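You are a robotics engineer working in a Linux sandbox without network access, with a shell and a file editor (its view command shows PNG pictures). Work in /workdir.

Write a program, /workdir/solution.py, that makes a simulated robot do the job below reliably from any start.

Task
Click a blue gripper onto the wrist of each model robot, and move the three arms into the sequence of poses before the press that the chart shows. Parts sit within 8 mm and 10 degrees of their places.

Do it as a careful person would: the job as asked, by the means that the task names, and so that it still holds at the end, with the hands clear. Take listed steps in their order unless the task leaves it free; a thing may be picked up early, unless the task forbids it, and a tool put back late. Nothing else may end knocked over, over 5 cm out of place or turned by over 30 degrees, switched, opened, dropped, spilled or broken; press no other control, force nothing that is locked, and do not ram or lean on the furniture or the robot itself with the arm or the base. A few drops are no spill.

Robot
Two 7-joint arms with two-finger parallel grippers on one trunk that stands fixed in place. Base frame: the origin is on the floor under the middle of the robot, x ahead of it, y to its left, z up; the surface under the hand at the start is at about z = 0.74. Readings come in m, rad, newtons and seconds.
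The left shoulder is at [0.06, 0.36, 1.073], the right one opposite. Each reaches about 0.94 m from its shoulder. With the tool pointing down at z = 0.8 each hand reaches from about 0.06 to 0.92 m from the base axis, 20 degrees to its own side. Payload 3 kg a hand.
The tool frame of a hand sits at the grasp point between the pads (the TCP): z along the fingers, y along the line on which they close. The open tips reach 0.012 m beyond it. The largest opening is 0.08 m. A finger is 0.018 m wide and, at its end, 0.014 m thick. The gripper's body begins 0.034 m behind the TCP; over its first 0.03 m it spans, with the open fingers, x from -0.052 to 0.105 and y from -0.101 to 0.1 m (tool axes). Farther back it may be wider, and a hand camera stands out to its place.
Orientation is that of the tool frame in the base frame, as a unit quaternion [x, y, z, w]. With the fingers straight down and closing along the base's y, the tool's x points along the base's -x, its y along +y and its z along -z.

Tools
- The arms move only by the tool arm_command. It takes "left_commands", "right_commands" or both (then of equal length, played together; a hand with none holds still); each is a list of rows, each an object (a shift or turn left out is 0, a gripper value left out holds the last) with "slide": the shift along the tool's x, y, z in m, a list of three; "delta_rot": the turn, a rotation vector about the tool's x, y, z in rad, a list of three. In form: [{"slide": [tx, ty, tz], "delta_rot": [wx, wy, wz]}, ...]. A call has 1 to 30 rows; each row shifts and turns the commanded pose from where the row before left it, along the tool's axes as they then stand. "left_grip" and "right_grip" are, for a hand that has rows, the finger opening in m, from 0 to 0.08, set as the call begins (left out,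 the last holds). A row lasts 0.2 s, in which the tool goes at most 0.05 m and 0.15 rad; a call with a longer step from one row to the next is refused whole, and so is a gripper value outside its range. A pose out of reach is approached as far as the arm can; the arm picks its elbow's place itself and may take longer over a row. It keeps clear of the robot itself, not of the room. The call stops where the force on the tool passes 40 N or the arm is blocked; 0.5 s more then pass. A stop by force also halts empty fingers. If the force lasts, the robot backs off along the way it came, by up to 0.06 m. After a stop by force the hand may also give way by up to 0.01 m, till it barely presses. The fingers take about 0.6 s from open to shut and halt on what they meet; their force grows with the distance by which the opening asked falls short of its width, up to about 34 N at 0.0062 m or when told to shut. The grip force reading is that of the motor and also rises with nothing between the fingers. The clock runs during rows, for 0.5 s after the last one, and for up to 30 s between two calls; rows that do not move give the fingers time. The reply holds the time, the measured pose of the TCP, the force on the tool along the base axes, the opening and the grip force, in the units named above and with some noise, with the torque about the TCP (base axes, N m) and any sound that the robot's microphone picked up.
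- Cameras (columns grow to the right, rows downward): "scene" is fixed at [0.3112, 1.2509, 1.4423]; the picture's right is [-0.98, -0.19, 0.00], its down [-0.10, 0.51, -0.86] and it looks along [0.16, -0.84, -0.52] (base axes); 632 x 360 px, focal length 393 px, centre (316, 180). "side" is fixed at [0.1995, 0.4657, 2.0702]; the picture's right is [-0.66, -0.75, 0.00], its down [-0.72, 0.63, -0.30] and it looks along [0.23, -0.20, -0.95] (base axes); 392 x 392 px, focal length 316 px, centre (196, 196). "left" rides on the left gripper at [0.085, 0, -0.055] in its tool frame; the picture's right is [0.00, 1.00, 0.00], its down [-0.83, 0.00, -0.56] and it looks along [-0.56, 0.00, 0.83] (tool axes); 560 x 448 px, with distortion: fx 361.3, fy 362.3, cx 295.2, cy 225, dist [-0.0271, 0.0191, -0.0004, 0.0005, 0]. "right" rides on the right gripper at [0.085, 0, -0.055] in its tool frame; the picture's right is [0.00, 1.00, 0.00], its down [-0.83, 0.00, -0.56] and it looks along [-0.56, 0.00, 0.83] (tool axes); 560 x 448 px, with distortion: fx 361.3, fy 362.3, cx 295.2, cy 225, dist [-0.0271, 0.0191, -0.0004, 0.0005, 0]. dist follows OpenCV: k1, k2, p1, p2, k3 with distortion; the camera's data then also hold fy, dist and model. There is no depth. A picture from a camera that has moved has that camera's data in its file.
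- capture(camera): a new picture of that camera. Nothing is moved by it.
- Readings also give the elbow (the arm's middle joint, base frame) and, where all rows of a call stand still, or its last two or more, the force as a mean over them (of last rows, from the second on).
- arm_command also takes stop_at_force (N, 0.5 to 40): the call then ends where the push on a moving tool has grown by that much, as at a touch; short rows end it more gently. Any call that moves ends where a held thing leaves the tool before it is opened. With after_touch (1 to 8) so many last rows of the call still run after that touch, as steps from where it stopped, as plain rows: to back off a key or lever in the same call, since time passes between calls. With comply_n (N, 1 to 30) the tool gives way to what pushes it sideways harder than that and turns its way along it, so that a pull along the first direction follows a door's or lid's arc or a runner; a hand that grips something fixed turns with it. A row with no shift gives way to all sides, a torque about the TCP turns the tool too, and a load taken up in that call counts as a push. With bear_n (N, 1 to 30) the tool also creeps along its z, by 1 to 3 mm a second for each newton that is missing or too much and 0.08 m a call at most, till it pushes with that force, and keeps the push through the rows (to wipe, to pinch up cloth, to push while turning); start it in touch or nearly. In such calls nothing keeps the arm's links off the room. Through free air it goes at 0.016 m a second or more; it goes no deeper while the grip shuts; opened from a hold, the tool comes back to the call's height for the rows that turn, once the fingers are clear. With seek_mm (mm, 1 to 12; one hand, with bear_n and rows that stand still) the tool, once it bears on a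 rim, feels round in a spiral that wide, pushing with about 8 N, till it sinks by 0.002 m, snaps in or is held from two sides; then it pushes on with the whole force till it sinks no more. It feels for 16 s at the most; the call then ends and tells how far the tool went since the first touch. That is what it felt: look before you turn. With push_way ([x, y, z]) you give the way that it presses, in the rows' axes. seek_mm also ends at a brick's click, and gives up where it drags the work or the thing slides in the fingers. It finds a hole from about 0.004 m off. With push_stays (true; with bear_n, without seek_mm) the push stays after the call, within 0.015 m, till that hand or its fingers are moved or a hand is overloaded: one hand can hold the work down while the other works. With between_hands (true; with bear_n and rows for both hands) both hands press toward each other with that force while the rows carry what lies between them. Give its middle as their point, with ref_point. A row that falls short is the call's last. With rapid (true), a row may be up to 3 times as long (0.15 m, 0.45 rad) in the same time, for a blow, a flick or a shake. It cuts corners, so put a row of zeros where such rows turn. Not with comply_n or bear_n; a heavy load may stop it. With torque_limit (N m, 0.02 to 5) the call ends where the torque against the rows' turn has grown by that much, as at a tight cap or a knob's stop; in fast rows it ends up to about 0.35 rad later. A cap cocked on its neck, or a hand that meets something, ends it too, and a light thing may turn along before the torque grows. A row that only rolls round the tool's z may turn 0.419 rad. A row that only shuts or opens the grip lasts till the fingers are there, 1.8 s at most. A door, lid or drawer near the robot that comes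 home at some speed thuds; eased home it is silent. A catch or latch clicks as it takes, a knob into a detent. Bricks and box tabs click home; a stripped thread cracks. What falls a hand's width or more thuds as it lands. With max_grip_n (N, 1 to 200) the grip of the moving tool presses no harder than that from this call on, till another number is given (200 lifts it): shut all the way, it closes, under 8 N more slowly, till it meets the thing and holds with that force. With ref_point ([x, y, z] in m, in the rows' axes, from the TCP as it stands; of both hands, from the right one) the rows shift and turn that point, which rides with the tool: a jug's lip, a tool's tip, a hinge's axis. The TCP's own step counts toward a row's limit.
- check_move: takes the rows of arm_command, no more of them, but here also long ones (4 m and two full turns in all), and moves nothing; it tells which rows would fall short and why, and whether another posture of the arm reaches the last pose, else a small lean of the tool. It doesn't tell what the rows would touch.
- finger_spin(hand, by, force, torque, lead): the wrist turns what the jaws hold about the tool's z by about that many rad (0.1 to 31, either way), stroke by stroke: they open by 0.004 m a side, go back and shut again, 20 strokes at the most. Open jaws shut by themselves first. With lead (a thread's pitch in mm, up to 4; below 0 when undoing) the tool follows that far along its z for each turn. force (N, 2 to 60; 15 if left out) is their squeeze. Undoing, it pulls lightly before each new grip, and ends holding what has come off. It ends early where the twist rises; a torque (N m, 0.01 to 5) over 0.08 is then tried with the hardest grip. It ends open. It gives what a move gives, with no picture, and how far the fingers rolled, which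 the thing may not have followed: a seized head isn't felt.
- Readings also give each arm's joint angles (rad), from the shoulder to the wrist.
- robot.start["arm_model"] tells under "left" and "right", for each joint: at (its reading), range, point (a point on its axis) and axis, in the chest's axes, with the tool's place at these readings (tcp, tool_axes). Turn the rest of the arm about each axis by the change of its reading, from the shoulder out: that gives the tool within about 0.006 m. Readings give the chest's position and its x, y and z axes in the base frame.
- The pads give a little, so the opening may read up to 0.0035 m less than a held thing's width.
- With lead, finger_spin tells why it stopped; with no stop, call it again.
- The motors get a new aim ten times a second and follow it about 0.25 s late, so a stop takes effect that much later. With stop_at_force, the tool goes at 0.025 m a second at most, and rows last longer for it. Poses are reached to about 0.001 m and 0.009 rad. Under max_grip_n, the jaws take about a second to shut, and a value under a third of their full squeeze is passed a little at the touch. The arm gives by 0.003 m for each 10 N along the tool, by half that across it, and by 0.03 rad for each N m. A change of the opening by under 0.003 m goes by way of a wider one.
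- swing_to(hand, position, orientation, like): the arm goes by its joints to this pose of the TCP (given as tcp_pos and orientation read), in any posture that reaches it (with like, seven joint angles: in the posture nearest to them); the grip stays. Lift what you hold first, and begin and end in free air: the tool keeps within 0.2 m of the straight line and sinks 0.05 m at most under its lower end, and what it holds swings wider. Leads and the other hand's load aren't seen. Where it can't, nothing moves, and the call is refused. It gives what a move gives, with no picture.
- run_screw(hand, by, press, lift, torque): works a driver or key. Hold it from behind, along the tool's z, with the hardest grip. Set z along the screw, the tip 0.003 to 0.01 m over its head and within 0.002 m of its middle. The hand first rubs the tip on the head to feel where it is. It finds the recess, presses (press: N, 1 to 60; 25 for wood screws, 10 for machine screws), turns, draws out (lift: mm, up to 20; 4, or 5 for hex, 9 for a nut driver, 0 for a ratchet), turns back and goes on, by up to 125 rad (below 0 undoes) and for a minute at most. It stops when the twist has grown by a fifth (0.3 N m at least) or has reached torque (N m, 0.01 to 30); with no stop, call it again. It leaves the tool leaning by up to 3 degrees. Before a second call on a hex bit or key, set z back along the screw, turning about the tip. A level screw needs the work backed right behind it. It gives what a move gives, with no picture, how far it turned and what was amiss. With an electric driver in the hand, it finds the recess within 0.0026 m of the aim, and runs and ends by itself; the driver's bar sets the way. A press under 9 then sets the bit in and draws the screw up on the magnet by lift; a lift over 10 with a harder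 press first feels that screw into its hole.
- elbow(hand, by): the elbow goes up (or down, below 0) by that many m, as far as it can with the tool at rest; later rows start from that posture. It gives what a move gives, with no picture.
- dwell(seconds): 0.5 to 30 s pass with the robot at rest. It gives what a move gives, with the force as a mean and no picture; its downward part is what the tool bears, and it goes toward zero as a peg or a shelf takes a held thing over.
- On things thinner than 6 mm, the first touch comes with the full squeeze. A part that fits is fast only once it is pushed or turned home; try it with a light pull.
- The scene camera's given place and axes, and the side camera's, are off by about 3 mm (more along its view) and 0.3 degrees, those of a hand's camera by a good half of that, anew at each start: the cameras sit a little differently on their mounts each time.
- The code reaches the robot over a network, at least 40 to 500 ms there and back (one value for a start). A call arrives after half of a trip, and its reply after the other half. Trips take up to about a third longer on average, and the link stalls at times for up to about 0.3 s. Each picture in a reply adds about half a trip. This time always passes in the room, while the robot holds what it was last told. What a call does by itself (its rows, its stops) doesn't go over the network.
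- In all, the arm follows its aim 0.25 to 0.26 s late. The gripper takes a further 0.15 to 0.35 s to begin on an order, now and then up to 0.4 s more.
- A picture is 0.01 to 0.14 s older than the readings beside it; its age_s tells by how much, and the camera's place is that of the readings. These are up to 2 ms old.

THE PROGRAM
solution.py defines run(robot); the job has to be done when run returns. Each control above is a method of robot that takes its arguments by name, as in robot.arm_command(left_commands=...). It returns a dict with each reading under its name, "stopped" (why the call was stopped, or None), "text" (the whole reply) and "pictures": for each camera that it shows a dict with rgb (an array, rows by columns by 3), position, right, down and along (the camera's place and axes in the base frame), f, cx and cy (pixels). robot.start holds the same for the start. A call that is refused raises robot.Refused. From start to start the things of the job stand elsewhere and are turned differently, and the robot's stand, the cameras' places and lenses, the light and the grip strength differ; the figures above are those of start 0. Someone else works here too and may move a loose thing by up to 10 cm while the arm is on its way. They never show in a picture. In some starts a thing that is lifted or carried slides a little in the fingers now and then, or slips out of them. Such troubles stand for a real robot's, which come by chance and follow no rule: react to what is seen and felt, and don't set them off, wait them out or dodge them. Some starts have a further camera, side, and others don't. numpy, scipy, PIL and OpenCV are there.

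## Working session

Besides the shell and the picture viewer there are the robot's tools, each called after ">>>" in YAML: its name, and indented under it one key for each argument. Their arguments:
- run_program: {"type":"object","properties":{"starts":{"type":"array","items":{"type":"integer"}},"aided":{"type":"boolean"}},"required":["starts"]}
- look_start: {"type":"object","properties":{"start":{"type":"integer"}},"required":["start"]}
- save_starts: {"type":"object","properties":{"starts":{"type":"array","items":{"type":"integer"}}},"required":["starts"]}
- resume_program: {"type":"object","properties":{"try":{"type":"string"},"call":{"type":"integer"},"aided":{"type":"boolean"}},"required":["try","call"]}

Start 0 reads:
clock: 0.0
left_tcp_pos: [0.593, 0.1752, 1.2095]
left_orientation: [0.0, 1.0, 0.0, 0.0]
left_force: [0.2, 1.0, 0.2]
left_moment: [0.02, 0.0, 0.0]
left_opening: 0.0803
left_grip_force: 0.1
left_joint angles: [0.251, 0.005, 0.084, 1.705, 0.0, 1.431, 0.333]
left_elbow: [0.1407, 0.3319, 1.389]
right_tcp_pos: [0.4629, -0.3043, 1.1243]
right_orientation: [0.0, 1.0, 0.0, 0.0]
right_force: [0.7, 0.7, 1.3]
right_moment: [-0.01, -0.01, 0.03]
right_opening: 0.0799
right_grip_force: 0.1
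right_joint angles: [0.04, -0.469, 0.086, 2.407, 0.042, 1.204, 0.101]
right_elbow: [-0.009, -0.3563, 1.3919]
chest position: [-0.0001, -0.0001, 1.073]
chest axes: [[1.0, 0.0, 0.0], [0.0, 1.0, 0.0], [0.0, 0.0, 1.0]]
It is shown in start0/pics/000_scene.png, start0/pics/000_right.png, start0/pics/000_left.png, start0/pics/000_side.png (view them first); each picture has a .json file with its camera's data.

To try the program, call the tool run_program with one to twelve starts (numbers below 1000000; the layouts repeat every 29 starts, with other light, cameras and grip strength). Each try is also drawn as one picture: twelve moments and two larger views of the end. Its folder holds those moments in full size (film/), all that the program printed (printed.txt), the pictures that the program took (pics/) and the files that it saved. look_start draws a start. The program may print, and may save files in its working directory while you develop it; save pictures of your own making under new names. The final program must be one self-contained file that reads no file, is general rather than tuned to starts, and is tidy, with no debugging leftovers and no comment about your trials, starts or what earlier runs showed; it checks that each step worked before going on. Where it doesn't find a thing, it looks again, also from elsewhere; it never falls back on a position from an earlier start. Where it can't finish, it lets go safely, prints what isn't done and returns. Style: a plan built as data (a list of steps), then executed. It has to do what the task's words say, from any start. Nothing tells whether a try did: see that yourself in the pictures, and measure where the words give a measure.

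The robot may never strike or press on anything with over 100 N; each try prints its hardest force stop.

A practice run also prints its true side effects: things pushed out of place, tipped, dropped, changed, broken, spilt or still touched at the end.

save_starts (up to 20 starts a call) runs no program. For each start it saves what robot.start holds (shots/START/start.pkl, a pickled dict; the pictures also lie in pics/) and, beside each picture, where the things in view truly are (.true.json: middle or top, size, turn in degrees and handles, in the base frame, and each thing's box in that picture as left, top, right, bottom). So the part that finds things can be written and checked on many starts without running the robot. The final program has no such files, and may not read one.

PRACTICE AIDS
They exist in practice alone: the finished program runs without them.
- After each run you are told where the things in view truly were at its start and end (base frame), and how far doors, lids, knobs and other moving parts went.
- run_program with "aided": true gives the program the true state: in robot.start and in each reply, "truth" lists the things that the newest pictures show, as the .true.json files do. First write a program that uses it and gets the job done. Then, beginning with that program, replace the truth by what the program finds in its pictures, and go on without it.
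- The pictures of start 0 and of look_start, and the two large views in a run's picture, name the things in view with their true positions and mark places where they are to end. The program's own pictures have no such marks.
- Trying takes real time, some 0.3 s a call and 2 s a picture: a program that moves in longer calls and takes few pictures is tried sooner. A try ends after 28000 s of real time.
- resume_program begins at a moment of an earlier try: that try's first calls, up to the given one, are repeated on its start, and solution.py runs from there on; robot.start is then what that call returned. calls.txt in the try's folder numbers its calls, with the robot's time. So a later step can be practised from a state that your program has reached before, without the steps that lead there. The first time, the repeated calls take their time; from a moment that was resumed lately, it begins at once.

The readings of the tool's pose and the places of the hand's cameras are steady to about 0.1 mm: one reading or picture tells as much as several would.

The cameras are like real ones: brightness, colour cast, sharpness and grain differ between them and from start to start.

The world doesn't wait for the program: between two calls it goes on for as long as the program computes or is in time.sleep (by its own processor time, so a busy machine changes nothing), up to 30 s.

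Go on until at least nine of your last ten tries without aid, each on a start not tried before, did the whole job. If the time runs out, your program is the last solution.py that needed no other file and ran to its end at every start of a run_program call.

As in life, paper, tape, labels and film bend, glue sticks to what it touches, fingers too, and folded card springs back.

```bash
cd /workdir; ls -laR . | head -50; for f in start0/pics/*.json; do echo $f; cat $f; echo; done; nproc; free -g; python3 -c "import cv2, scipy, numpy; print(cv2.__version__, scipy.__version__, numpy.__version__)"
```

```text
.:
total 16
drwxr-xr-x  4 agent agent 4096 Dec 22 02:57 .
drwxr-xr-x 22 root  root  4096 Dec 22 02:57 ..
drwxr-xr-x  2 agent agent 4096 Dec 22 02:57 pics
drwxr-xr-x  3 agent agent 4096 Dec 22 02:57 start0

./pics:
total 8
drwxr-xr-x 2 agent agent 4096 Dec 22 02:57 .
drwxr-xr-x 4 agent agent 4096 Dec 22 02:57 ..

./start0:
total 12
drwxr-xr-x 3 agent agent 4096 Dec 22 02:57 .
drwxr-xr-x 4 agent agent 4096 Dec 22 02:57 ..
drwxr-xr-x 2 agent agent 4096 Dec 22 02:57 pics

./start0/pics:
total 1108
drwxr-xr-x 2 agent agent   4096 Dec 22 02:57 .
drwxr-xr-x 3 agent agent   4096 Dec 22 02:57 ..
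-rw-r--r-- 1 agent agent    273 Jan  1  1970 000_left.json
-rw-r--r-- 1 agent agent 244759 Jan  1  1970 000_left.png
-rw-r--r-- 1 agent agent    275 Jan  1  1970 000_right.json
-rw-r--r-- 1 agent agent 273928 Jan  1  1970 000_right.png
-rw-r--r-- 1 agent agent    198 Jan  1  1970 000_scene.json
-rw-r--r-- 1 agent agent 347291 Jan  1  1970 000_scene.png
-rw-r--r-- 1 agent agent    198 Jan  1  1970 000_side.json
-rw-r--r-- 1 agent agent 237894 Jan  1  1970 000_side.png
start0/pics/000_left.json
{"position": [0.5075, 0.1758, 1.2654], "right": [-0.001, 1.0, 0.0012], "down": [0.8265, 0.0001, 0.5631], "along": [0.5631, 0.0014, -0.8265], "f": 361.3, "cx": 295.2, "cy": 225.0, "fy": 362.3, "dist": [-0.0271, 0.0191, -0.0004, 0.0005, 0], "model": "radial", "age_s": 0.026}
start0/pics/000_right.json
{"position": [0.3791, -0.3044, 1.1805], "right": [-0.0007, 1.0, 0.0009], "down": [0.8268, 0.0001, 0.5624], "along": [0.5624, 0.0011, -0.8268], "f": 361.3, "cx": 295.2, "cy": 225.0, "fy": 362.3, "dist": [-0.0271, 0.0191, -0.0004, 0.0005, 0], "model": "radial", "age_s": 0.023}
start0/pics/000_scene.json
{"position": [0.3112, 1.2509, 1.4423], "right": [-0.9817, -0.1906, 0.0], "down": [-0.0987, 0.5085, -0.8554], "along": [0.1631, -0.8397, -0.518], "f": 393.3, "cx": 316.0, "cy": 180.0, "age_s": 0.094}
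start0/pics/000_side.json
{"position": [0.1995, 0.4657, 2.0702], "right": [-0.6571, -0.7538, 0.0], "down": [-0.718, 0.6259, -0.3046], "along": [0.2296, -0.2001, -0.9525], "f": 315.7, "cx": 196.0, "cy": 196.0, "age_s": 0.094}
2
               total        used        free      shared  buff/cache   available
Mem:               3           0           3           0           0           3
Swap:              0           0           0
4.12.0 1.16.1 2.3.5
```

View /workdir/start0/pics/000_scene.png

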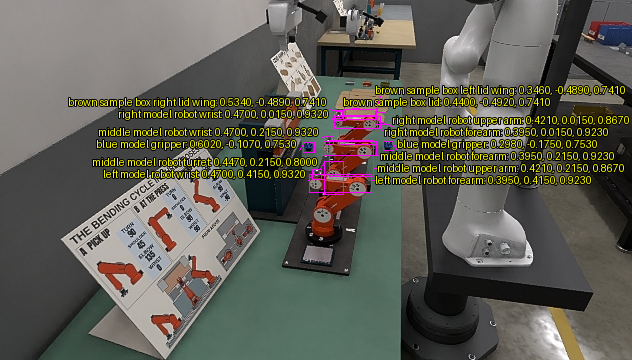

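View /workdir/start0/pics/000_right.png

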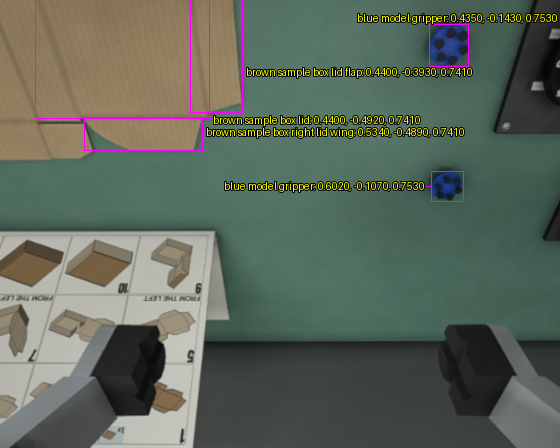

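View /workdir/start0/pics/000_left.png

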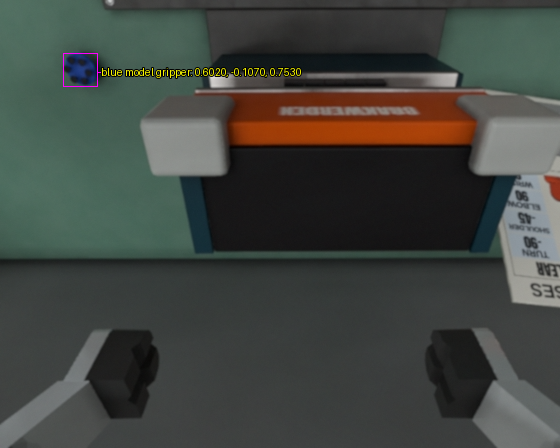

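View /workdir/start0/pics/000_side.png

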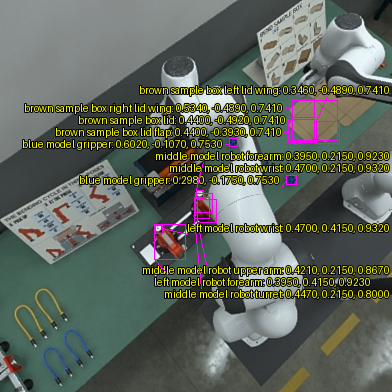

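>>> save_starts:
  starts: [0,1,2,3,4,5,6,7,8,9,10,11,12,13,14,15,16,17,18,19]

```text
shots/0: start.pkl, pics/000_scene.true.json, pics/000_right.true.json, pics/000_left.true.json, pics/000_side.true.json
shots/1: start.pkl, pics/000_scene.true.json, pics/000_right.true.json, pics/000_left.true.json, pics/000_side.true.json
shots/2: start.pkl, pics/000_scene.true.json, pics/000_right.true.json, pics/000_left.true.json, pics/000_side.true.json
shots/3: start.pkl, pics/000_scene.true.json, pics/000_right.true.json, pics/000_left.true.json, pics/000_side.true.json
shots/4: start.pkl, pics/000_scene.true.json, pics/000_right.true.json, pics/000_left.true.json, pics/000_side.true.json
shots/5: start.pkl, pics/000_scene.true.json, pics/000_right.true.json, pics/000_left.true.json, pics/000_side.true.json
shots/6: start.pkl, pics/000_scene.true.json, pics/000_right.true.json, pics/000_left.true.json, pics/000_side.true.json
shots/7: start.pkl, pics/000_scene.true.json, pics/000_right.true.json, pics/000_left.true.json, pics/000_side.true.json
shots/8: start.pkl, pics/000_scene.true.json, pics/000_right.true.json, pics/000_left.true.json, pics/000_side.true.json
shots/9: start.pkl, pics/000_scene.true.json, pics/000_right.true.json, pics/000_left.true.json, pics/000_side.true.json
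shots/10: start.pkl, pics/000_scene.true.json, pics/000_right.true.json, pics/000_left.true.json, pics/000_side.true.json
shots/11: start.pkl, pics/000_scene.true.json, pics/000_right.true.json, pics/000_left.true.json, pics/000_side.true.json
shots/12: start.pkl, pics/000_scene.true.json, pics/000_right.true.json, pics/000_left.true.json, pics/000_side.true.json
shots/13: start.pkl, pics/000_scene.true.json, pics/000_right.true.json, pics/000_left.true.json, pics/000_side.true.json
shots/14: start.pkl, pics/000_scene.true.json, pics/000_right.true.json, pics/000_left.true.json, pics/000_side.true.json
shots/15: start.pkl, pics/000_scene.true.json, pics/000_right.true.json, pics/000_left.true.json, pics/000_side.true.json
shots/16: start.pkl, pics/000_scene.true.json, pics/000_right.true.json, pics/000_left.true.json, pics/000_side.true.json
shots/17: start.pkl, pics/000_scene.true.json, pics/000_right.true.json, pics/000_left.true.json, pics/000_side.true.json
shots/18: start.pkl, pics/000_scene.true.json, pics/000_right.true.json, pics/000_left.true.json, pics/000_side.true.json
shots/19: start.pkl, pics/000_scene.true.json, pics/000_right.true.json, pics/000_left.true.json, pics/000_side.true.json
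```

```bash
cd /workdir; ls -R shots/0 shots/1; for f in shots/0/pics/*.true.json; do echo $f; python3 -c "
import json,sys
d=json.load(open('$f'))
if isinstance(d,list):
    for t in d: print(t)
else:
    for k,v in d.items():
        if isinstance(v,list):
            print(k)
            for t in v: print('  ',t)
        else: print(k,v)
"; done; python3 -c "
import pickle
d=pickle.load(open('shots/0/start.pkl','rb'))
for k,v in d.items():
    if k=='pictures':
        for c,p in v.items(): print(c,{a:(b if a!='rgb' else b.shape) for a,b in p.items()})
    else: print(k,v)
"
```

```text
shots/0:
pics
start.pkl

shots/0/pics:
000_left.json
000_left.png
000_left.true.json
000_right.json
000_right.png
000_right.true.json
000_scene.json
000_scene.png
000_scene.true.json
000_side.json
000_side.png
000_side.true.json

shots/1:
pics
start.pkl

shots/1/pics:
000_left.json
000_left.png
000_left.true.json
000_right.json
000_right.png
000_right.true.json
000_scene.json
000_scene.png
000_scene.true.json
000_side.json
000_side.png
000_side.true.json
shots/0/pics/000_left.true.json
time_s 0.0
things
   {'name': 'blue model gripper', 'centre': [0.298, -0.175, 0.753], 'size': [0.04, 0.04, 0.026], 'yaw': 158.0, 'tilt': 0, 'foot_top_z': [0.74, 0.766]}
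   {'name': 'blue model gripper', 'centre': [0.435, -0.143, 0.753], 'size': [0.04, 0.04, 0.026], 'yaw': 18.0, 'tilt': 0, 'foot_top_z': [0.74, 0.766]}
   {'name': 'blue model gripper', 'centre': [0.602, -0.107, 0.753], 'size': [0.04, 0.04, 0.026], 'yaw': 20.0, 'tilt': 0, 'foot_top_z': [0.74, 0.766], 'box': [63, 53, 97, 86]}
   {'name': 'middle model robot wrist', 'centre': [0.47, 0.215, 0.932], 'handles': [[0.47, 0.215, 0.944]], 'moves': 'turns', 'axis': [0.0, 1.0, 0.0], 'pivot': [0.47, 0.215, 0.923], 'now': -90.0, 'shut_open': [-90.0, 90.0]}
   {'name': 'right model robot wrist', 'centre': [0.47, 0.015, 0.932], 'handles': [[0.47, 0.015, 0.944]], 'moves': 'turns', 'axis': [0.0, 1.0, 0.0], 'pivot': [0.47, 0.015, 0.923], 'now': -90.0, 'shut_open': [-90.0, 90.0]}
   {'name': 'middle model robot forearm', 'centre': [0.395, 0.215, 0.923], 'handles': [[0.425, 0.215, 0.923]], 'moves': 'turns', 'axis': [0.0, 1.0, 0.0], 'pivot': [0.365, 0.215, 0.923], 'now': 135.0, 'shut_open': [45.0, 135.0]}
   {'name': 'right model robot forearm', 'centre': [0.395, 0.015, 0.923], 'handles': [[0.425, 0.015, 0.923]], 'moves': 'turns', 'axis': [0.0, 1.0, 0.0], 'pivot': [0.365, 0.015, 0.923], 'now': 135.0, 'shut_open': [45.0, 135.0]}
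   {'name': 'middle model robot upper arm', 'centre': [0.421, 0.215, 0.867], 'handles': [[0.401, 0.215, 0.887]], 'moves': 'turns', 'axis': [0.0, 1.0, 0.0], 'pivot': [0.45, 0.215, 0.838], 'now': -45.0, 'shut_open': [-45.0, 45.0]}
   {'name': 'left model robot wrist', 'centre': [0.47, 0.415, 0.932], 'handles': [[0.47, 0.415, 0.944]], 'moves': 'turns', 'axis': [0.0, 1.0, 0.0], 'pivot': [0.47, 0.415, 0.923], 'now': -90.0, 'shut_open': [-90.0, 90.0]}
   {'name': 'brown sample box lid flap', 'centre': [0.44, -0.393, 0.741], 'handles': [[0.44, -0.379, 0.741]], 'moves': 'turns', 'axis': [1.0, 0.0, 0.0], 'pivot': [0.44, -0.414, 0.741], 'now': 0.0, 'shut_open': [90.0, 0.0]}
   {'name': 'right model robot upper arm', 'centre': [0.421, 0.015, 0.867], 'handles': [[0.401, 0.015, 0.887]], 'moves': 'turns', 'axis': [0.0, 1.0, 0.0], 'pivot': [0.45, 0.015, 0.838], 'now': -45.0, 'shut_open': [-45.0, 45.0]}
   {'name': 'left model robot forearm', 'centre': [0.395, 0.415, 0.923], 'handles': [[0.425, 0.415, 0.923]], 'moves': 'turns', 'axis': [0.0, 1.0, 0.0], 'pivot': [0.365, 0.415, 0.923], 'now': 135.0, 'shut_open': [45.0, 135.0]}
   {'name': 'brown sample box lid', 'centre': [0.44, -0.492, 0.741], 'moves': 'turns', 'axis': [1.0, 0.0, 0.0], 'pivot': [0.44, -0.572, 0.741], 'now': 0.0, 'shut_open': [90.0, 0.0]}
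   {'name': 'brown sample box right lid wing', 'centre': [0.534, -0.489, 0.741], 'handles': [[0.55, -0.477, 0.741]], 'moves': 'turns', 'axis': [0.0, -1.0, 0.0], 'pivot': [0.515, -0.492, 0.741], 'now': 0.0, 'shut_open': [90.0, 0.0]}
   {'name': 'middle model robot turret', 'centre': [0.447, 0.215, 0.8], 'handles': [[0.45, 0.215, 0.825]], 'moves': 'turns', 'axis': [0.0, 0.0, 1.0], 'pivot': [0.45, 0.215, 0.74], 'now': -0.0, 'shut_open': [-90.0, 90.0]}
   {'name': 'brown sample box left lid wing', 'centre': [0.346, -0.489, 0.741], 'handles': [[0.331, -0.477, 0.741]], 'moves': 'turns', 'axis': [0.0, 1.0, 0.0], 'pivot': [0.366, -0.492, 0.741], 'now': 0.0, 'shut_open': [90.0, 0.0]}
shots/0/pics/000_right.true.json
time_s 0.0
things
   {'name': 'blue model gripper', 'centre': [0.298, -0.175, 0.753], 'size': [0.04, 0.04, 0.026], 'yaw': 158.0, 'tilt': 0, 'foot_top_z': [0.74, 0.766]}
   {'name': 'blue model gripper', 'centre': [0.435, -0.143, 0.753], 'size': [0.04, 0.04, 0.026], 'yaw': 18.0, 'tilt': 0, 'foot_top_z': [0.74, 0.766], 'box': [429, 24, 468, 66]}
   {'name': 'blue model gripper', 'centre': [0.602, -0.107, 0.753], 'size': [0.04, 0.04, 0.026], 'yaw': 20.0, 'tilt': 0, 'foot_top_z': [0.74, 0.766], 'box': [431, 171, 463, 201]}
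   {'name': 'middle model robot wrist', 'centre': [0.47, 0.215, 0.932], 'handles': [[0.47, 0.215, 0.944]], 'moves': 'turns', 'axis': [0.0, 1.0, 0.0], 'pivot': [0.47, 0.215, 0.923], 'now': -90.0, 'shut_open': [-90.0, 90.0]}
   {'name': 'right model robot wrist', 'centre': [0.47, 0.015, 0.932], 'handles': [[0.47, 0.015, 0.944]], 'moves': 'turns', 'axis': [0.0, 1.0, 0.0], 'pivot': [0.47, 0.015, 0.923], 'now': -90.0, 'shut_open': [-90.0, 90.0]}
   {'name': 'middle model robot forearm', 'centre': [0.395, 0.215, 0.923], 'handles': [[0.425, 0.215, 0.923]], 'moves': 'turns', 'axis': [0.0, 1.0, 0.0], 'pivot': [0.365, 0.215, 0.923], 'now': 135.0, 'shut_open': [45.0, 135.0]}
   {'name': 'right model robot forearm', 'centre': [0.395, 0.015, 0.923], 'handles': [[0.425, 0.015, 0.923]], 'moves': 'turns', 'axis': [0.0, 1.0, 0.0], 'pivot': [0.365, 0.015, 0.923], 'now': 135.0, 'shut_open': [45.0, 135.0]}
   {'name': 'middle model robot upper arm', 'centre': [0.421, 0.215, 0.867], 'handles': [[0.401, 0.215, 0.887]], 'moves': 'turns', 'axis': [0.0, 1.0, 0.0], 'pivot': [0.45, 0.215, 0.838], 'now': -45.0, 'shut_open': [-45.0, 45.0]}
   {'name': 'left model robot wrist', 'centre': [0.47, 0.415, 0.932], 'handles': [[0.47, 0.415, 0.944]], 'moves': 'turns', 'axis': [0.0, 1.0, 0.0], 'pivot': [0.47, 0.415, 0.923], 'now': -90.0, 'shut_open': [-90.0, 90.0]}
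   {'name': 'brown sample box lid flap', 'centre': [0.44, -0.393, 0.741], 'handles': [[0.44, -0.379, 0.741]], 'moves': 'turns', 'axis': [1.0, 0.0, 0.0], 'pivot': [0.44, -0.414, 0.741], 'now': 0.0, 'shut_open': [90.0, 0.0], 'box': [190, -13, 242, 112]}
   {'name': 'right model robot upper arm', 'centre': [0.421, 0.015, 0.867], 'handles': [[0.401, 0.015, 0.887]], 'moves': 'turns', 'axis': [0.0, 1.0, 0.0], 'pivot': [0.45, 0.015, 0.838], 'now': -45.0, 'shut_open': [-45.0, 45.0]}
   {'name': 'left model robot forearm', 'centre': [0.395, 0.415, 0.923], 'handles': [[0.425, 0.415, 0.923]], 'moves': 'turns', 'axis': [0.0, 1.0, 0.0], 'pivot': [0.365, 0.415, 0.923], 'now': 135.0, 'shut_open': [45.0, 135.0]}
   {'name': 'brown sample box lid', 'centre': [0.44, -0.492, 0.741], 'moves': 'turns', 'axis': [1.0, 0.0, 0.0], 'pivot': [0.44, -0.572, 0.741], 'now': 0.0, 'shut_open': [90.0, 0.0], 'box': [35, -13, 209, 118]}
   {'name': 'brown sample box right lid wing', 'centre': [0.534, -0.489, 0.741], 'handles': [[0.55, -0.477, 0.741]], 'moves': 'turns', 'axis': [0.0, -1.0, 0.0], 'pivot': [0.515, -0.492, 0.741], 'now': 0.0, 'shut_open': [90.0, 0.0], 'box': [84, 117, 202, 150]}
   {'name': 'middle model robot turret', 'centre': [0.447, 0.215, 0.8], 'handles': [[0.45, 0.215, 0.825]], 'moves': 'turns', 'axis': [0.0, 0.0, 1.0], 'pivot': [0.45, 0.215, 0.74], 'now': -0.0, 'shut_open': [-90.0, 90.0]}
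   {'name': 'brown sample box left lid wing', 'centre': [0.346, -0.489, 0.741], 'handles': [[0.331, -0.477, 0.741]], 'moves': 'turns', 'axis': [0.0, 1.0, 0.0], 'pivot': [0.366, -0.492, 0.741], 'now': 0.0, 'shut_open': [90.0, 0.0]}
shots/0/pics/000_scene.true.json
time_s 0.0
things
   {'name': 'blue model gripper', 'centre': [0.298, -0.175, 0.753], 'size': [0.04, 0.04, 0.026], 'yaw': 158.0, 'tilt': 0, 'foot_top_z': [0.74, 0.766], 'box': [383, 141, 393, 150]}
   {'name': 'blue model gripper', 'centre': [0.435, -0.143, 0.753], 'size': [0.04, 0.04, 0.026], 'yaw': 18.0, 'tilt': 0, 'foot_top_z': [0.74, 0.766]}
   {'name': 'blue model gripper', 'centre': [0.602, -0.107, 0.753], 'size': [0.04, 0.04, 0.026], 'yaw': 20.0, 'tilt': 0, 'foot_top_z': [0.74, 0.766], 'box': [303, 142, 314, 152]}
   {'name': 'middle model robot wrist', 'centre': [0.47, 0.215, 0.932], 'handles': [[0.47, 0.215, 0.944]], 'moves': 'turns', 'axis': [0.0, 1.0, 0.0], 'pivot': [0.47, 0.215, 0.923], 'now': -90.0, 'shut_open': [-90.0, 90.0], 'box': [325, 136, 333, 144]}
   {'name': 'right model robot wrist', 'centre': [0.47, 0.015, 0.932], 'handles': [[0.47, 0.015, 0.944]], 'moves': 'turns', 'axis': [0.0, 1.0, 0.0], 'pivot': [0.47, 0.015, 0.923], 'now': -90.0, 'shut_open': [-90.0, 90.0], 'box': [335, 111, 342, 118]}
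   {'name': 'middle model robot forearm', 'centre': [0.395, 0.215, 0.923], 'handles': [[0.425, 0.215, 0.923]], 'moves': 'turns', 'axis': [0.0, 1.0, 0.0], 'pivot': [0.365, 0.215, 0.923], 'now': 135.0, 'shut_open': [45.0, 135.0], 'box': [323, 141, 376, 155]}
   {'name': 'right model robot forearm', 'centre': [0.395, 0.015, 0.923], 'handles': [[0.425, 0.015, 0.923]], 'moves': 'turns', 'axis': [0.0, 1.0, 0.0], 'pivot': [0.365, 0.015, 0.923], 'now': 135.0, 'shut_open': [45.0, 135.0], 'box': [334, 116, 380, 128]}
   {'name': 'middle model robot upper arm', 'centre': [0.421, 0.215, 0.867], 'handles': [[0.401, 0.215, 0.887]], 'moves': 'turns', 'axis': [0.0, 1.0, 0.0], 'pivot': [0.45, 0.215, 0.838], 'now': -45.0, 'shut_open': [-45.0, 45.0], 'box': [329, 140, 373, 176]}
   {'name': 'left model robot wrist', 'centre': [0.47, 0.415, 0.932], 'handles': [[0.47, 0.415, 0.944]], 'moves': 'turns', 'axis': [0.0, 1.0, 0.0], 'pivot': [0.47, 0.415, 0.923], 'now': -90.0, 'shut_open': [-90.0, 90.0], 'box': [312, 169, 321, 179]}
   {'name': 'brown sample box lid flap', 'centre': [0.44, -0.393, 0.741], 'handles': [[0.44, -0.379, 0.741]], 'moves': 'turns', 'axis': [1.0, 0.0, 0.0], 'pivot': [0.44, -0.414, 0.741], 'now': 0.0, 'shut_open': [90.0, 0.0]}
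   {'name': 'right model robot upper arm', 'centre': [0.421, 0.015, 0.867], 'handles': [[0.401, 0.015, 0.887]], 'moves': 'turns', 'axis': [0.0, 1.0, 0.0], 'pivot': [0.45, 0.015, 0.838], 'now': -45.0, 'shut_open': [-45.0, 45.0], 'box': [339, 115, 377, 144]}
   {'name': 'left model robot forearm', 'centre': [0.395, 0.415, 0.923], 'handles': [[0.425, 0.415, 0.923]], 'moves': 'turns', 'axis': [0.0, 1.0, 0.0], 'pivot': [0.365, 0.415, 0.923], 'now': 135.0, 'shut_open': [45.0, 135.0], 'box': [309, 174, 371, 192]}
   {'name': 'brown sample box lid', 'centre': [0.44, -0.492, 0.741], 'moves': 'turns', 'axis': [1.0, 0.0, 0.0], 'pivot': [0.44, -0.572, 0.741], 'now': 0.0, 'shut_open': [90.0, 0.0], 'box': [343, 109, 376, 119]}
   {'name': 'brown sample box right lid wing', 'centre': [0.534, -0.489, 0.741], 'handles': [[0.55, -0.477, 0.741]], 'moves': 'turns', 'axis': [0.0, -1.0, 0.0], 'pivot': [0.515, -0.492, 0.741], 'now': 0.0, 'shut_open': [90.0, 0.0], 'box': [333, 110, 345, 120]}
   {'name': 'middle model robot turret', 'centre': [0.447, 0.215, 0.8], 'handles': [[0.45, 0.215, 0.825]], 'moves': 'turns', 'axis': [0.0, 0.0, 1.0], 'pivot': [0.45, 0.215, 0.74], 'now': -0.0, 'shut_open': [-90.0, 90.0], 'box': [324, 161, 343, 194]}
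   {'name': 'brown sample box left lid wing', 'centre': [0.346, -0.489, 0.741], 'handles': [[0.331, -0.477, 0.741]], 'moves': 'turns', 'axis': [0.0, 1.0, 0.0], 'pivot': [0.366, -0.492, 0.741], 'now': 0.0, 'shut_open': [90.0, 0.0], 'box': [375, 112, 385, 124]}
shots/0/pics/000_side.true.json
time_s 0.0
things
   {'name': 'blue model gripper', 'centre': [0.298, -0.175, 0.753], 'size': [0.04, 0.04, 0.026], 'yaw': 158.0, 'tilt': 0, 'foot_top_z': [0.74, 0.766], 'box': [286, 175, 296, 184]}
   {'name': 'blue model gripper', 'centre': [0.435, -0.143, 0.753], 'size': [0.04, 0.04, 0.026], 'yaw': 18.0, 'tilt': 0, 'foot_top_z': [0.74, 0.766]}
   {'name': 'blue model gripper', 'centre': [0.602, -0.107, 0.753], 'size': [0.04, 0.04, 0.026], 'yaw': 20.0, 'tilt': 0, 'foot_top_z': [0.74, 0.766], 'box': [229, 138, 237, 146]}
   {'name': 'middle model robot wrist', 'centre': [0.47, 0.215, 0.932], 'handles': [[0.47, 0.215, 0.944]], 'moves': 'turns', 'axis': [0.0, 1.0, 0.0], 'pivot': [0.47, 0.215, 0.923], 'now': -90.0, 'shut_open': [-90.0, 90.0], 'box': [196, 190, 203, 198]}
   {'name': 'right model robot wrist', 'centre': [0.47, 0.015, 0.932], 'handles': [[0.47, 0.015, 0.944]], 'moves': 'turns', 'axis': [0.0, 1.0, 0.0], 'pivot': [0.47, 0.015, 0.923], 'now': -90.0, 'shut_open': [-90.0, 90.0]}
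   {'name': 'middle model robot forearm', 'centre': [0.395, 0.215, 0.923], 'handles': [[0.425, 0.215, 0.923]], 'moves': 'turns', 'axis': [0.0, 1.0, 0.0], 'pivot': [0.365, 0.215, 0.923], 'now': 135.0, 'shut_open': [45.0, 135.0], 'box': [195, 193, 212, 212]}
   {'name': 'right model robot forearm', 'centre': [0.395, 0.015, 0.923], 'handles': [[0.425, 0.015, 0.923]], 'moves': 'turns', 'axis': [0.0, 1.0, 0.0], 'pivot': [0.365, 0.015, 0.923], 'now': 135.0, 'shut_open': [45.0, 135.0]}
   {'name': 'middle model robot upper arm', 'centre': [0.421, 0.215, 0.867], 'handles': [[0.401, 0.215, 0.887]], 'moves': 'turns', 'axis': [0.0, 1.0, 0.0], 'pivot': [0.45, 0.215, 0.838], 'now': -45.0, 'shut_open': [-45.0, 45.0], 'box': [197, 199, 216, 222]}
   {'name': 'left model robot wrist', 'centre': [0.47, 0.415, 0.932], 'handles': [[0.47, 0.415, 0.944]], 'moves': 'turns', 'axis': [0.0, 1.0, 0.0], 'pivot': [0.47, 0.415, 0.923], 'now': -90.0, 'shut_open': [-90.0, 90.0], 'box': [155, 225, 162, 233]}
   {'name': 'brown sample box lid flap', 'centre': [0.44, -0.393, 0.741], 'handles': [[0.44, -0.379, 0.741]], 'moves': 'turns', 'axis': [1.0, 0.0, 0.0], 'pivot': [0.44, -0.414, 0.741], 'now': 0.0, 'shut_open': [90.0, 0.0], 'box': [288, 119, 314, 142]}
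   {'name': 'right model robot upper arm', 'centre': [0.421, 0.015, 0.867], 'handles': [[0.401, 0.015, 0.887]], 'moves': 'turns', 'axis': [0.0, 1.0, 0.0], 'pivot': [0.45, 0.015, 0.838], 'now': -45.0, 'shut_open': [-45.0, 45.0]}
   {'name': 'left model robot forearm', 'centre': [0.395, 0.415, 0.923], 'handles': [[0.425, 0.415, 0.923]], 'moves': 'turns', 'axis': [0.0, 1.0, 0.0], 'pivot': [0.365, 0.415, 0.923], 'now': 135.0, 'shut_open': [45.0, 135.0], 'box': [154, 224, 185, 259]}
   {'name': 'brown sample box lid', 'centre': [0.44, -0.492, 0.741], 'moves': 'turns', 'axis': [1.0, 0.0, 0.0], 'pivot': [0.44, -0.572, 0.741], 'now': 0.0, 'shut_open': [90.0, 0.0], 'box': [292, 100, 337, 140]}
   {'name': 'brown sample box right lid wing', 'centre': [0.534, -0.489, 0.741], 'handles': [[0.55, -0.477, 0.741]], 'moves': 'turns', 'axis': [0.0, -1.0, 0.0], 'pivot': [0.515, -0.492, 0.741], 'now': 0.0, 'shut_open': [90.0, 0.0], 'box': [289, 99, 314, 117]}
   {'name': 'middle model robot turret', 'centre': [0.447, 0.215, 0.8], 'handles': [[0.45, 0.215, 0.825]], 'moves': 'turns', 'axis': [0.0, 0.0, 1.0], 'pivot': [0.45, 0.215, 0.74], 'now': -0.0, 'shut_open': [-90.0, 90.0], 'box': [194, 197, 209, 218]}
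   {'name': 'brown sample box left lid wing', 'centre': [0.346, -0.489, 0.741], 'handles': [[0.331, -0.477, 0.741]], 'moves': 'turns', 'axis': [0.0, 1.0, 0.0], 'pivot': [0.366, -0.492, 0.741], 'now': 0.0, 'shut_open': [90.0, 0.0], 'box': [316, 121, 339, 143]}
stopped None
text clock: 0.0
left_tcp_pos: [0.593, 0.1752, 1.2095]
left_orientation: [0.0, 1.0, 0.0, 0.0]
left_force: [0.2, 1.0, 0.2]
left_moment: [0.02, 0.0, 0.0]
left_opening: 0.0803
left_grip_force: 0.1
left_joint angles: [0.251, 0.005, 0.084, 1.705, 0.0, 1.431, 0.333]
left_elbow: [0.1407, 0.3319, 1.389]
right_tcp_pos: [0.4629, -0.3043, 1.1243]
right_orientation: [0.0, 1.0, 0.0, 0.0]
right_force: [0.7, 0.7, 1.3]
right_moment: [-0.01, -0.01, 0.03]
right_opening: 0.0799
right_grip_force: 0.1
right_joint angles: [0.04, -0.469, 0.086, 2.407, 0.042, 1.204, 0.101]
right_elbow: [-0.009, -0.3563, 1.3919]
chest position: [-0.0001, -0.0001, 1.073]
chest axes: [[1.0, 0.0, 0.0], [0.0, 1.0, 0.0], [0.0, 0.0, 1.0]]
clock 0.0
left_tcp_pos [0.593, 0.1752, 1.2095]
left_orientation [0.0, 1.0, 0.0, 0.0]
left_force [0.2, 1.0, 0.2]
left_moment [0.02, 0.0, 0.0]
left_opening 0.0803
left_grip_force 0.1
left_joint angles [0.251, 0.005, 0.084, 1.705, 0.0, 1.431, 0.333]
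left_elbow [0.1407, 0.3319, 1.389]
right_tcp_pos [0.4629, -0.3043, 1.1243]
right_orientation [0.0, 1.0, 0.0, 0.0]
right_force [0.7, 0.7, 1.3]
right_moment [-0.01, -0.01, 0.03]
right_opening 0.0799
right_grip_force 0.1
right_joint angles [0.04, -0.469, 0.086, 2.407, 0.042, 1.204, 0.101]
right_elbow [-0.009, -0.3563, 1.3919]
chest position [-0.0001, -0.0001, 1.073]
chest axes [[1.0, 0.0, 0.0], [0.0, 1.0, 0.0], [0.0, 0.0, 1.0]]
scene {'position': array([0.3112, 1.2509, 1.4423]), 'right': array([-0.9817, -0.1906,  0.    ]), 'down': array([-0.0987,  0.5085, -0.8554]), 'along': array([ 0.1631, -0.8397, -0.518 ]), 'f': 393.3, 'cx': 316.0, 'cy': 180.0, 'age_s': 0.094, 'rgb': (360, 632, 3)}
right {'position': array([ 0.3791, -0.3044,  1.1805]), 'right': array([-7.e-04,  1.e+00,  9.e-04]), 'down': array([8.268e-01, 1.000e-04, 5.624e-01]), 'along': array([ 0.5624,  0.0011, -0.8268]), 'f': 361.3, 'cx': 295.2, 'cy': 225.0, 'fy': 362.3, 'dist': array([-0.0271,  0.0191, -0.0004,  0.0005,  0.    ]), 'model': 'radial', 'age_s': 0.023, 'rgb': (448, 560, 3)}
left {'position': array([0.5075, 0.1758, 1.2654]), 'right': array([-0.001 ,  1.    ,  0.0012]), 'down': array([8.265e-01, 1.000e-04, 5.631e-01]), 'along': array([ 0.5631,  0.0014, -0.8265]), 'f': 361.3, 'cx': 295.2, 'cy': 225.0, 'fy': 362.3, 'dist': array([-0.0271,  0.0191, -0.0004,  0.0005,  0.    ]), 'model': 'radial', 'age_s': 0.026, 'rgb': (448, 560, 3)}
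side {'position': array([0.1995, 0.4657, 2.0702]), 'right': array([-0.6571, -0.7538,  0.    ]), 'down': array([-0.718 ,  0.6259, -0.3046]), 'along': array([ 0.2296, -0.2001, -0.9525]), 'f': 315.7, 'cx': 196.0, 'cy': 196.0, 'age_s': 0.094, 'rgb': (392, 392, 3)}
arm_model {'left': {'at': [0.25045, 0.00593, 0.08343, 1.70501, -0.00052, 1.43065, 0.33388], 'range': [[-2.86234, 2.86234], [-1.72788, 1.72788], [-2.86234, 2.86234], [0.10472, 3.03687], [-2.86234, 2.86234], [-0.57596, 3.12414], [-3.64774, 2.07694]], 'point': [[0.06, 0.36, 0.0], [0.06, 0.36, 0.0], [0.0618, 0.3595, 0.316], [0.1398, 0.3325, 0.3155], [0.5099, 0.2041, 0.3435], [0.5099, 0.2041, 0.3435], [0.5931, 0.1753, 0.2365]], 'axis': [[0.0, 0.0, -1.0], [0.2479, 0.9688, 0.0], [-0.0058, 0.0015, -1.0], [0.3277, 0.9448, -0.0005], [-0.9355, 0.3245, 0.1398], [0.3278, 0.9448, 0.0], [0.0001, -0.0001, 1.0]], 'slides': [False, False, False, False, False, False, False], 'tcp': [0.593, 0.1753, 0.1365], 'tool_axes': [[-1.0, 0.0, 0.0001], [0.0, 1.0, 0.0001], [-0.0001, 0.0001, -1.0]]}, 'right': {'at': [0.03979, -0.47002, 0.08552, 2.40594, 0.04136, 1.20498, 0.1014], 'range': [[-2.86234, 2.86234], [-1.72788, 1.72788], [-2.86234, 2.86234], [0.10472, 3.03687], [-2.86234, 2.86234], [-0.57596, 3.12414], [-3.64774, 2.07694]], 'point': [[0.06, -0.36, 0.0], [0.06, -0.36, 0.0], [-0.083, -0.3657, 0.2817], [-0.01, -0.3557, 0.319], [0.3757, -0.3131, 0.2583], [0.3757, -0.3131, 0.2583], [0.4632, -0.3042, 0.1513]], 'axis': [[0.0, 0.0, 1.0], [-0.0397, 0.9992, 0.0], [-0.4525, -0.018, 0.8916], [-0.1158, 0.9925, -0.0387], [0.9288, 0.0944, -0.3583], [-0.1011, 0.9949, -0.0001], [-0.0006, -0.0001, -1.0]], 'slides': [False, False, False, False, False, False, False], 'tcp': [0.4631, -0.3042, 0.0513], 'tool_axes': [[-1.0, 0.0001, 0.0006], [0.0001, 1.0, -0.0001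], [-0.0006, -0.0001, -1.0]]}}
```

>>> save_starts:
  starts: [20,21,22,23,24,25,26,27,28]

```text
shots/20: start.pkl, pics/000_scene.true.json, pics/000_right.true.json, pics/000_left.true.json, pics/000_side.true.json
shots/21: start.pkl, pics/000_scene.true.json, pics/000_right.true.json, pics/000_left.true.json, pics/000_side.true.json
shots/22: start.pkl, pics/000_scene.true.json, pics/000_right.true.json, pics/000_left.true.json, pics/000_side.true.json
shots/23: start.pkl, pics/000_scene.true.json, pics/000_right.true.json, pics/000_left.true.json, pics/000_side.true.json
shots/24: start.pkl, pics/000_scene.true.json, pics/000_right.true.json, pics/000_left.true.json, pics/000_side.true.json
shots/25: start.pkl, pics/000_scene.true.json, pics/000_right.true.json, pics/000_left.true.json, pics/000_side.true.json
shots/26: start.pkl, pics/000_scene.true.json, pics/000_right.true.json, pics/000_left.true.json, pics/000_side.true.json
shots/27: start.pkl, pics/000_scene.true.json, pics/000_right.true.json, pics/000_left.true.json, pics/000_side.true.json
shots/28: start.pkl, pics/000_scene.true.json, pics/000_right.true.json, pics/000_left.true.json, pics/000_side.true.json
```

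```bash
cd /workdir; mkdir -p dev v; cat > dev/summ.py <<'E'
import json,pickle,numpy as np
for s in range(29):
    d=json.load(open(f'shots/{s}/pics/000_scene.true.json'))
    st=pickle.load(open(f'shots/{s}/start.pkl','rb'))
    T=d['things']
    g=[(t['centre'][:2],int(t['yaw'])) for t in T if 'gripper' in t['name']]
    r={}
    for t in T:
        if 'model robot' in t['name']:
            n=t['name'].split()
            r.setdefault(n[0][0],{})[n[3][0]]=(t['now'])
    piv=[t['pivot'] for t in T if 'middle model robot upper' in t['name']]
    ax=[t['axis'] for t in T if 'middle model robot upper' in t['name']]
    print(s,list(st['pictures']).__len__(),g,piv,ax,' '.join(k+':'+','.join(f'{a}{int(b)}' for a,b in sorted(v.items())) for k,v in sorted(r.items())))
E
python3 dev/summ.py
cat > dev/up.py <<'E'
import sys,cv2
src,dst,k=sys.argv[1],sys.argv[2],float(sys.argv[3])
im=cv2.imread(src)
if len(sys.argv)>4:
    x0,y0,x1,y1=map(int,sys.argv[4:8]); im=im[y0:y1,x0:x1]
cv2.imwrite(dst,cv2.resize(im,None,fx=k,fy=k,interpolation=cv2.INTER_CUBIC))
E
python3 dev/up.py shots/0/pics/000_scene.png v/a.png 3 40 60 420 360
```

```text
0 4 [([0.298, -0.175], 158), ([0.435, -0.143], 18), ([0.602, -0.107], 20)] [[0.45, 0.215, 0.838]] [[0.0, 1.0, 0.0]] l:f135,w-90 m:f135,t0,u-45,w-90 r:f135,u-45,w-90
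1 4 [([0.58, 0.25], -40), ([0.334, 0.161], -166), ([0.576, 0.065], -7)] [[0.45, 0.465, 0.838]] [[0.0, 1.0, 0.0]] l:f135,u-45,w-90 m:f135,t0,u-45,w-90 r:f135,t0,u-45,w-90
2 4 [([0.346, -0.09], -17), ([0.375, -0.275], 128), ([0.478, -0.158], 11)] [[0.5, 0.165, 0.838]] [[0.0, 1.0, 0.0]] l:f135,t0,u-45,w-90 m:f135,t0,u-45,w-90 r:f135,t0,u-45,w-90
3 4 [([0.7, -0.113], -177), ([0.453, -0.027], -138), ([0.563, -0.212], -39)] [[0.6, 0.215, 0.838]] [[0.0, 1.0, 0.0]] l:f135,t0,u-45,w-90 m:f135,t0,u-45,w-90 r:f135,t0,u-45,w-90
4 4 [([0.456, -0.226], -49), ([0.733, -0.207], -59), ([0.657, -0.291], -65)] [[0.6, 0.115, 0.838]] [[0.0, 1.0, 0.0]] l:f135,t0,u-45,w-90 m:f135,t0,u-45,w-90 r:f135,t0,u-45,w-90
5 4 [([0.443, -0.206], 58), ([0.762, -0.146], -98), ([0.576, -0.145], 93)] [[0.55, 0.215, 0.838]] [[0.0, 1.0, 0.0]] l:f135,u-45,w-90 m:f135,t0,u-45,w-90 r:f135,t0,u-45,w-90
6 4 [([0.765, -0.072], -122), ([0.696, -0.221], 157), ([0.438, -0.169], -56)] [[0.5, 0.165, 0.838]] [[0.0, 1.0, 0.0]] l:f135,t0,u-45,w-90 m:f135,t0,u-45,w-90 r:f135,t0,u-45,w-90
7 4 [([0.434, -0.163], -28), ([0.61, -0.259], 165), ([0.355, -0.163], -51)] [[0.5, 0.215, 0.838]] [[0.0, 1.0, 0.0]] l:f135,u-45,w-90 m:f135,t0,u-45,w-90 r:f135,t0,u-45,w-90
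8 4 [([0.418, 0.051], -26), ([0.43, -0.216], -117), ([0.563, -0.131], -120)] [[0.55, 0.215, 0.838]] [[0.0, 1.0, 0.0]] l:f135,u-45,w-90 m:f135,t0,u-45,w-90 r:f135,u-45,w-90
9 4 [([0.404, -0.197], 72), ([0.693, -0.183], -30), ([0.587, -0.231], -48)] [[0.55, 0.165, 0.838]] [[0.0, 1.0, 0.0]] l:f135,w-90 m:f135,t0,u-45,w-90 r:f135,t0,u-45,w-90
10 4 [([0.403, -0.19], -78), ([0.562, -0.163], -4), ([0.418, -0.081], -173)] [[0.55, 0.165, 0.838]] [[0.0, 1.0, 0.0]] l:f135,t0,u-45,w-90 m:f135,t0,u-45,w-90 r:f135,t0,u-45,w-90
11 4 [([0.763, -0.083], -115), ([0.482, -0.182], 22), ([0.756, -0.177], -36)] [[0.6, 0.215, 0.838]] [[0.0, 1.0, 0.0]] l:f135,t0,u-45,w-90 m:f135,t0,u-45,w-90 r:f135,t0,u-45,w-90
12 4 [([0.613, 0.0], 170), ([0.457, -0.015], 90), ([0.342, -0.056], -159)] [[0.45, 0.315, 0.838]] [[0.0, 1.0, 0.0]] l:f135,u-45,w-90 m:f135,t0,u-45,w-90 r:f135,t0,u-45,w-90
13 4 [([0.406, -0.283], -34), ([0.731, -0.244], 95), ([0.533, -0.181], -81)] [[0.55, 0.165, 0.838]] [[0.0, 1.0, 0.0]] l:f135,t0,u-45,w-90 m:f135,t0,u-45,w-90 r:f135,t0,u-45,w-90
14 4 [([0.349, -0.192], -141), ([0.323, -0.11], 35), ([0.314, -0.291], 29)] [[0.45, 0.165, 0.838]] [[0.0, 1.0, 0.0]] l:f135,u-45,w-90 m:f135,t0,u-45,w-90 r:f135,t0,u-45,w-90
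15 4 [([0.437, -0.144], -76), ([0.608, -0.218], -44), ([0.675, -0.076], 45)] [[0.45, 0.215, 0.838]] [[0.0, 1.0, 0.0]] l:f135,u-45,w-90 m:f135,t0,u-45,w-90 r:f135,u-45,w-90
16 4 [([0.588, -0.146], -52), ([0.393, -0.076], -81), ([0.509, -0.199], 159)] [[0.55, 0.215, 0.838]] [[0.0, 1.0, 0.0]] l:f135,u-45,w-90 m:f135,t0,u-45,w-90 r:f135,t0,u-45,w-90
17 4 [([0.494, -0.072], -1), ([0.403, -0.158], -124), ([0.619, -0.069], 83)] [[0.55, 0.265, 0.838]] [[0.0, 1.0, 0.0]] l:f135,t0,u-45,w-90 m:f135,t0,u-45,w-90 r:f135,t0,u-45,w-90
18 4 [([0.616, -0.206], -85), ([0.513, -0.355], -90), ([0.478, -0.284], -26)] [[0.5, 0.115, 0.838]] [[0.0, 1.0, 0.0]] l:f135,w-90 m:f135,t0,u-45,w-90 r:f135,u-45,w-90
19 4 [([0.367, -0.234], 95), ([0.303, -0.124], 137), ([0.494, -0.23], -68)] [[0.45, 0.165, 0.838]] [[0.0, 1.0, 0.0]] l:f135,u-45,w-90 m:f135,t0,u-45,w-90 r:f135,u-45,w-90
20 4 [([0.63, -0.162], -74), ([0.393, -0.222], 20), ([0.35, -0.082], 122)] [[0.5, 0.115, 0.838]] [[0.0, 1.0, 0.0]] l:f135,u-45,w-90 m:f135,t0,u-45,w-90 r:f135,t0,u-45,w-90
21 4 [([0.454, -0.217], 155), ([0.458, -0.101], 62), ([0.681, -0.181], -35)] [[0.5, 0.215, 0.838]] [[0.0, 1.0, 0.0]] l:f135,u-45,w-90 m:f135,t0,u-45,w-90 r:f135,t0,u-45,w-90
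22 4 [([0.355, -0.012], -123), ([0.761, 0.027], 95), ([0.453, -0.153], -20)] [[0.5, 0.265, 0.838]] [[0.0, 1.0, 0.0]] l:f135,u-45,w-90 m:f135,t0,u-45,w-90 r:f135,t0,u-45,w-90
23 4 [([0.399, -0.181], 36), ([0.596, -0.225], -134), ([0.465, -0.097], -128)] [[0.55, 0.215, 0.838]] [[0.0, 1.0, 0.0]] l:f135,t0,u-45,w-90 m:f135,t0,u-45,w-90 r:f135,t0,u-45,w-90
24 4 [([0.576, -0.348], 177), ([0.324, -0.285], 86), ([0.428, -0.214], -172)] [[0.45, 0.115, 0.838]] [[0.0, 1.0, 0.0]] l:f135,u-45,w-90 m:f135,t0,u-45,w-90 r:f135,t0,u-45,w-90
25 4 [([0.344, -0.035], -174), ([0.506, -0.064], -154), ([0.699, 0.11], -154)] [[0.5, 0.315, 0.838]] [[0.0, 1.0, 0.0]] l:f135,t0,u-45,w-90 m:f135,t0,u-45,w-90 r:f135,t0,u-45,w-90
26 4 [([0.606, -0.062], 55), ([0.569, -0.196], -98), ([0.602, 0.062], 149)] [[0.45, 0.265, 0.838]] [[0.0, 1.0, 0.0]] l:f135,t0,u-45,w-90 m:f135,t0,u-45,w-90 r:f135,t0,u-45,w-90
27 4 [([0.357, -0.208], 39), ([0.638, -0.075], -159), ([0.401, -0.099], 96)] [[0.45, 0.215, 0.838]] [[0.0, 1.0, 0.0]] l:f135,u-45,w-90 m:f135,t0,u-45,w-90 r:f135,t0,u-45,w-90
28 4 [([0.318, -0.23], -73), ([0.659, -0.226], -24), ([0.514, -0.298], -177)] [[0.45, 0.115, 0.838]] [[0.0, 1.0, 0.0]] l:f135,u-45,w-90 m:f135,t0,u-45,w-90 r:f135,t0,u-45,w-90
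```

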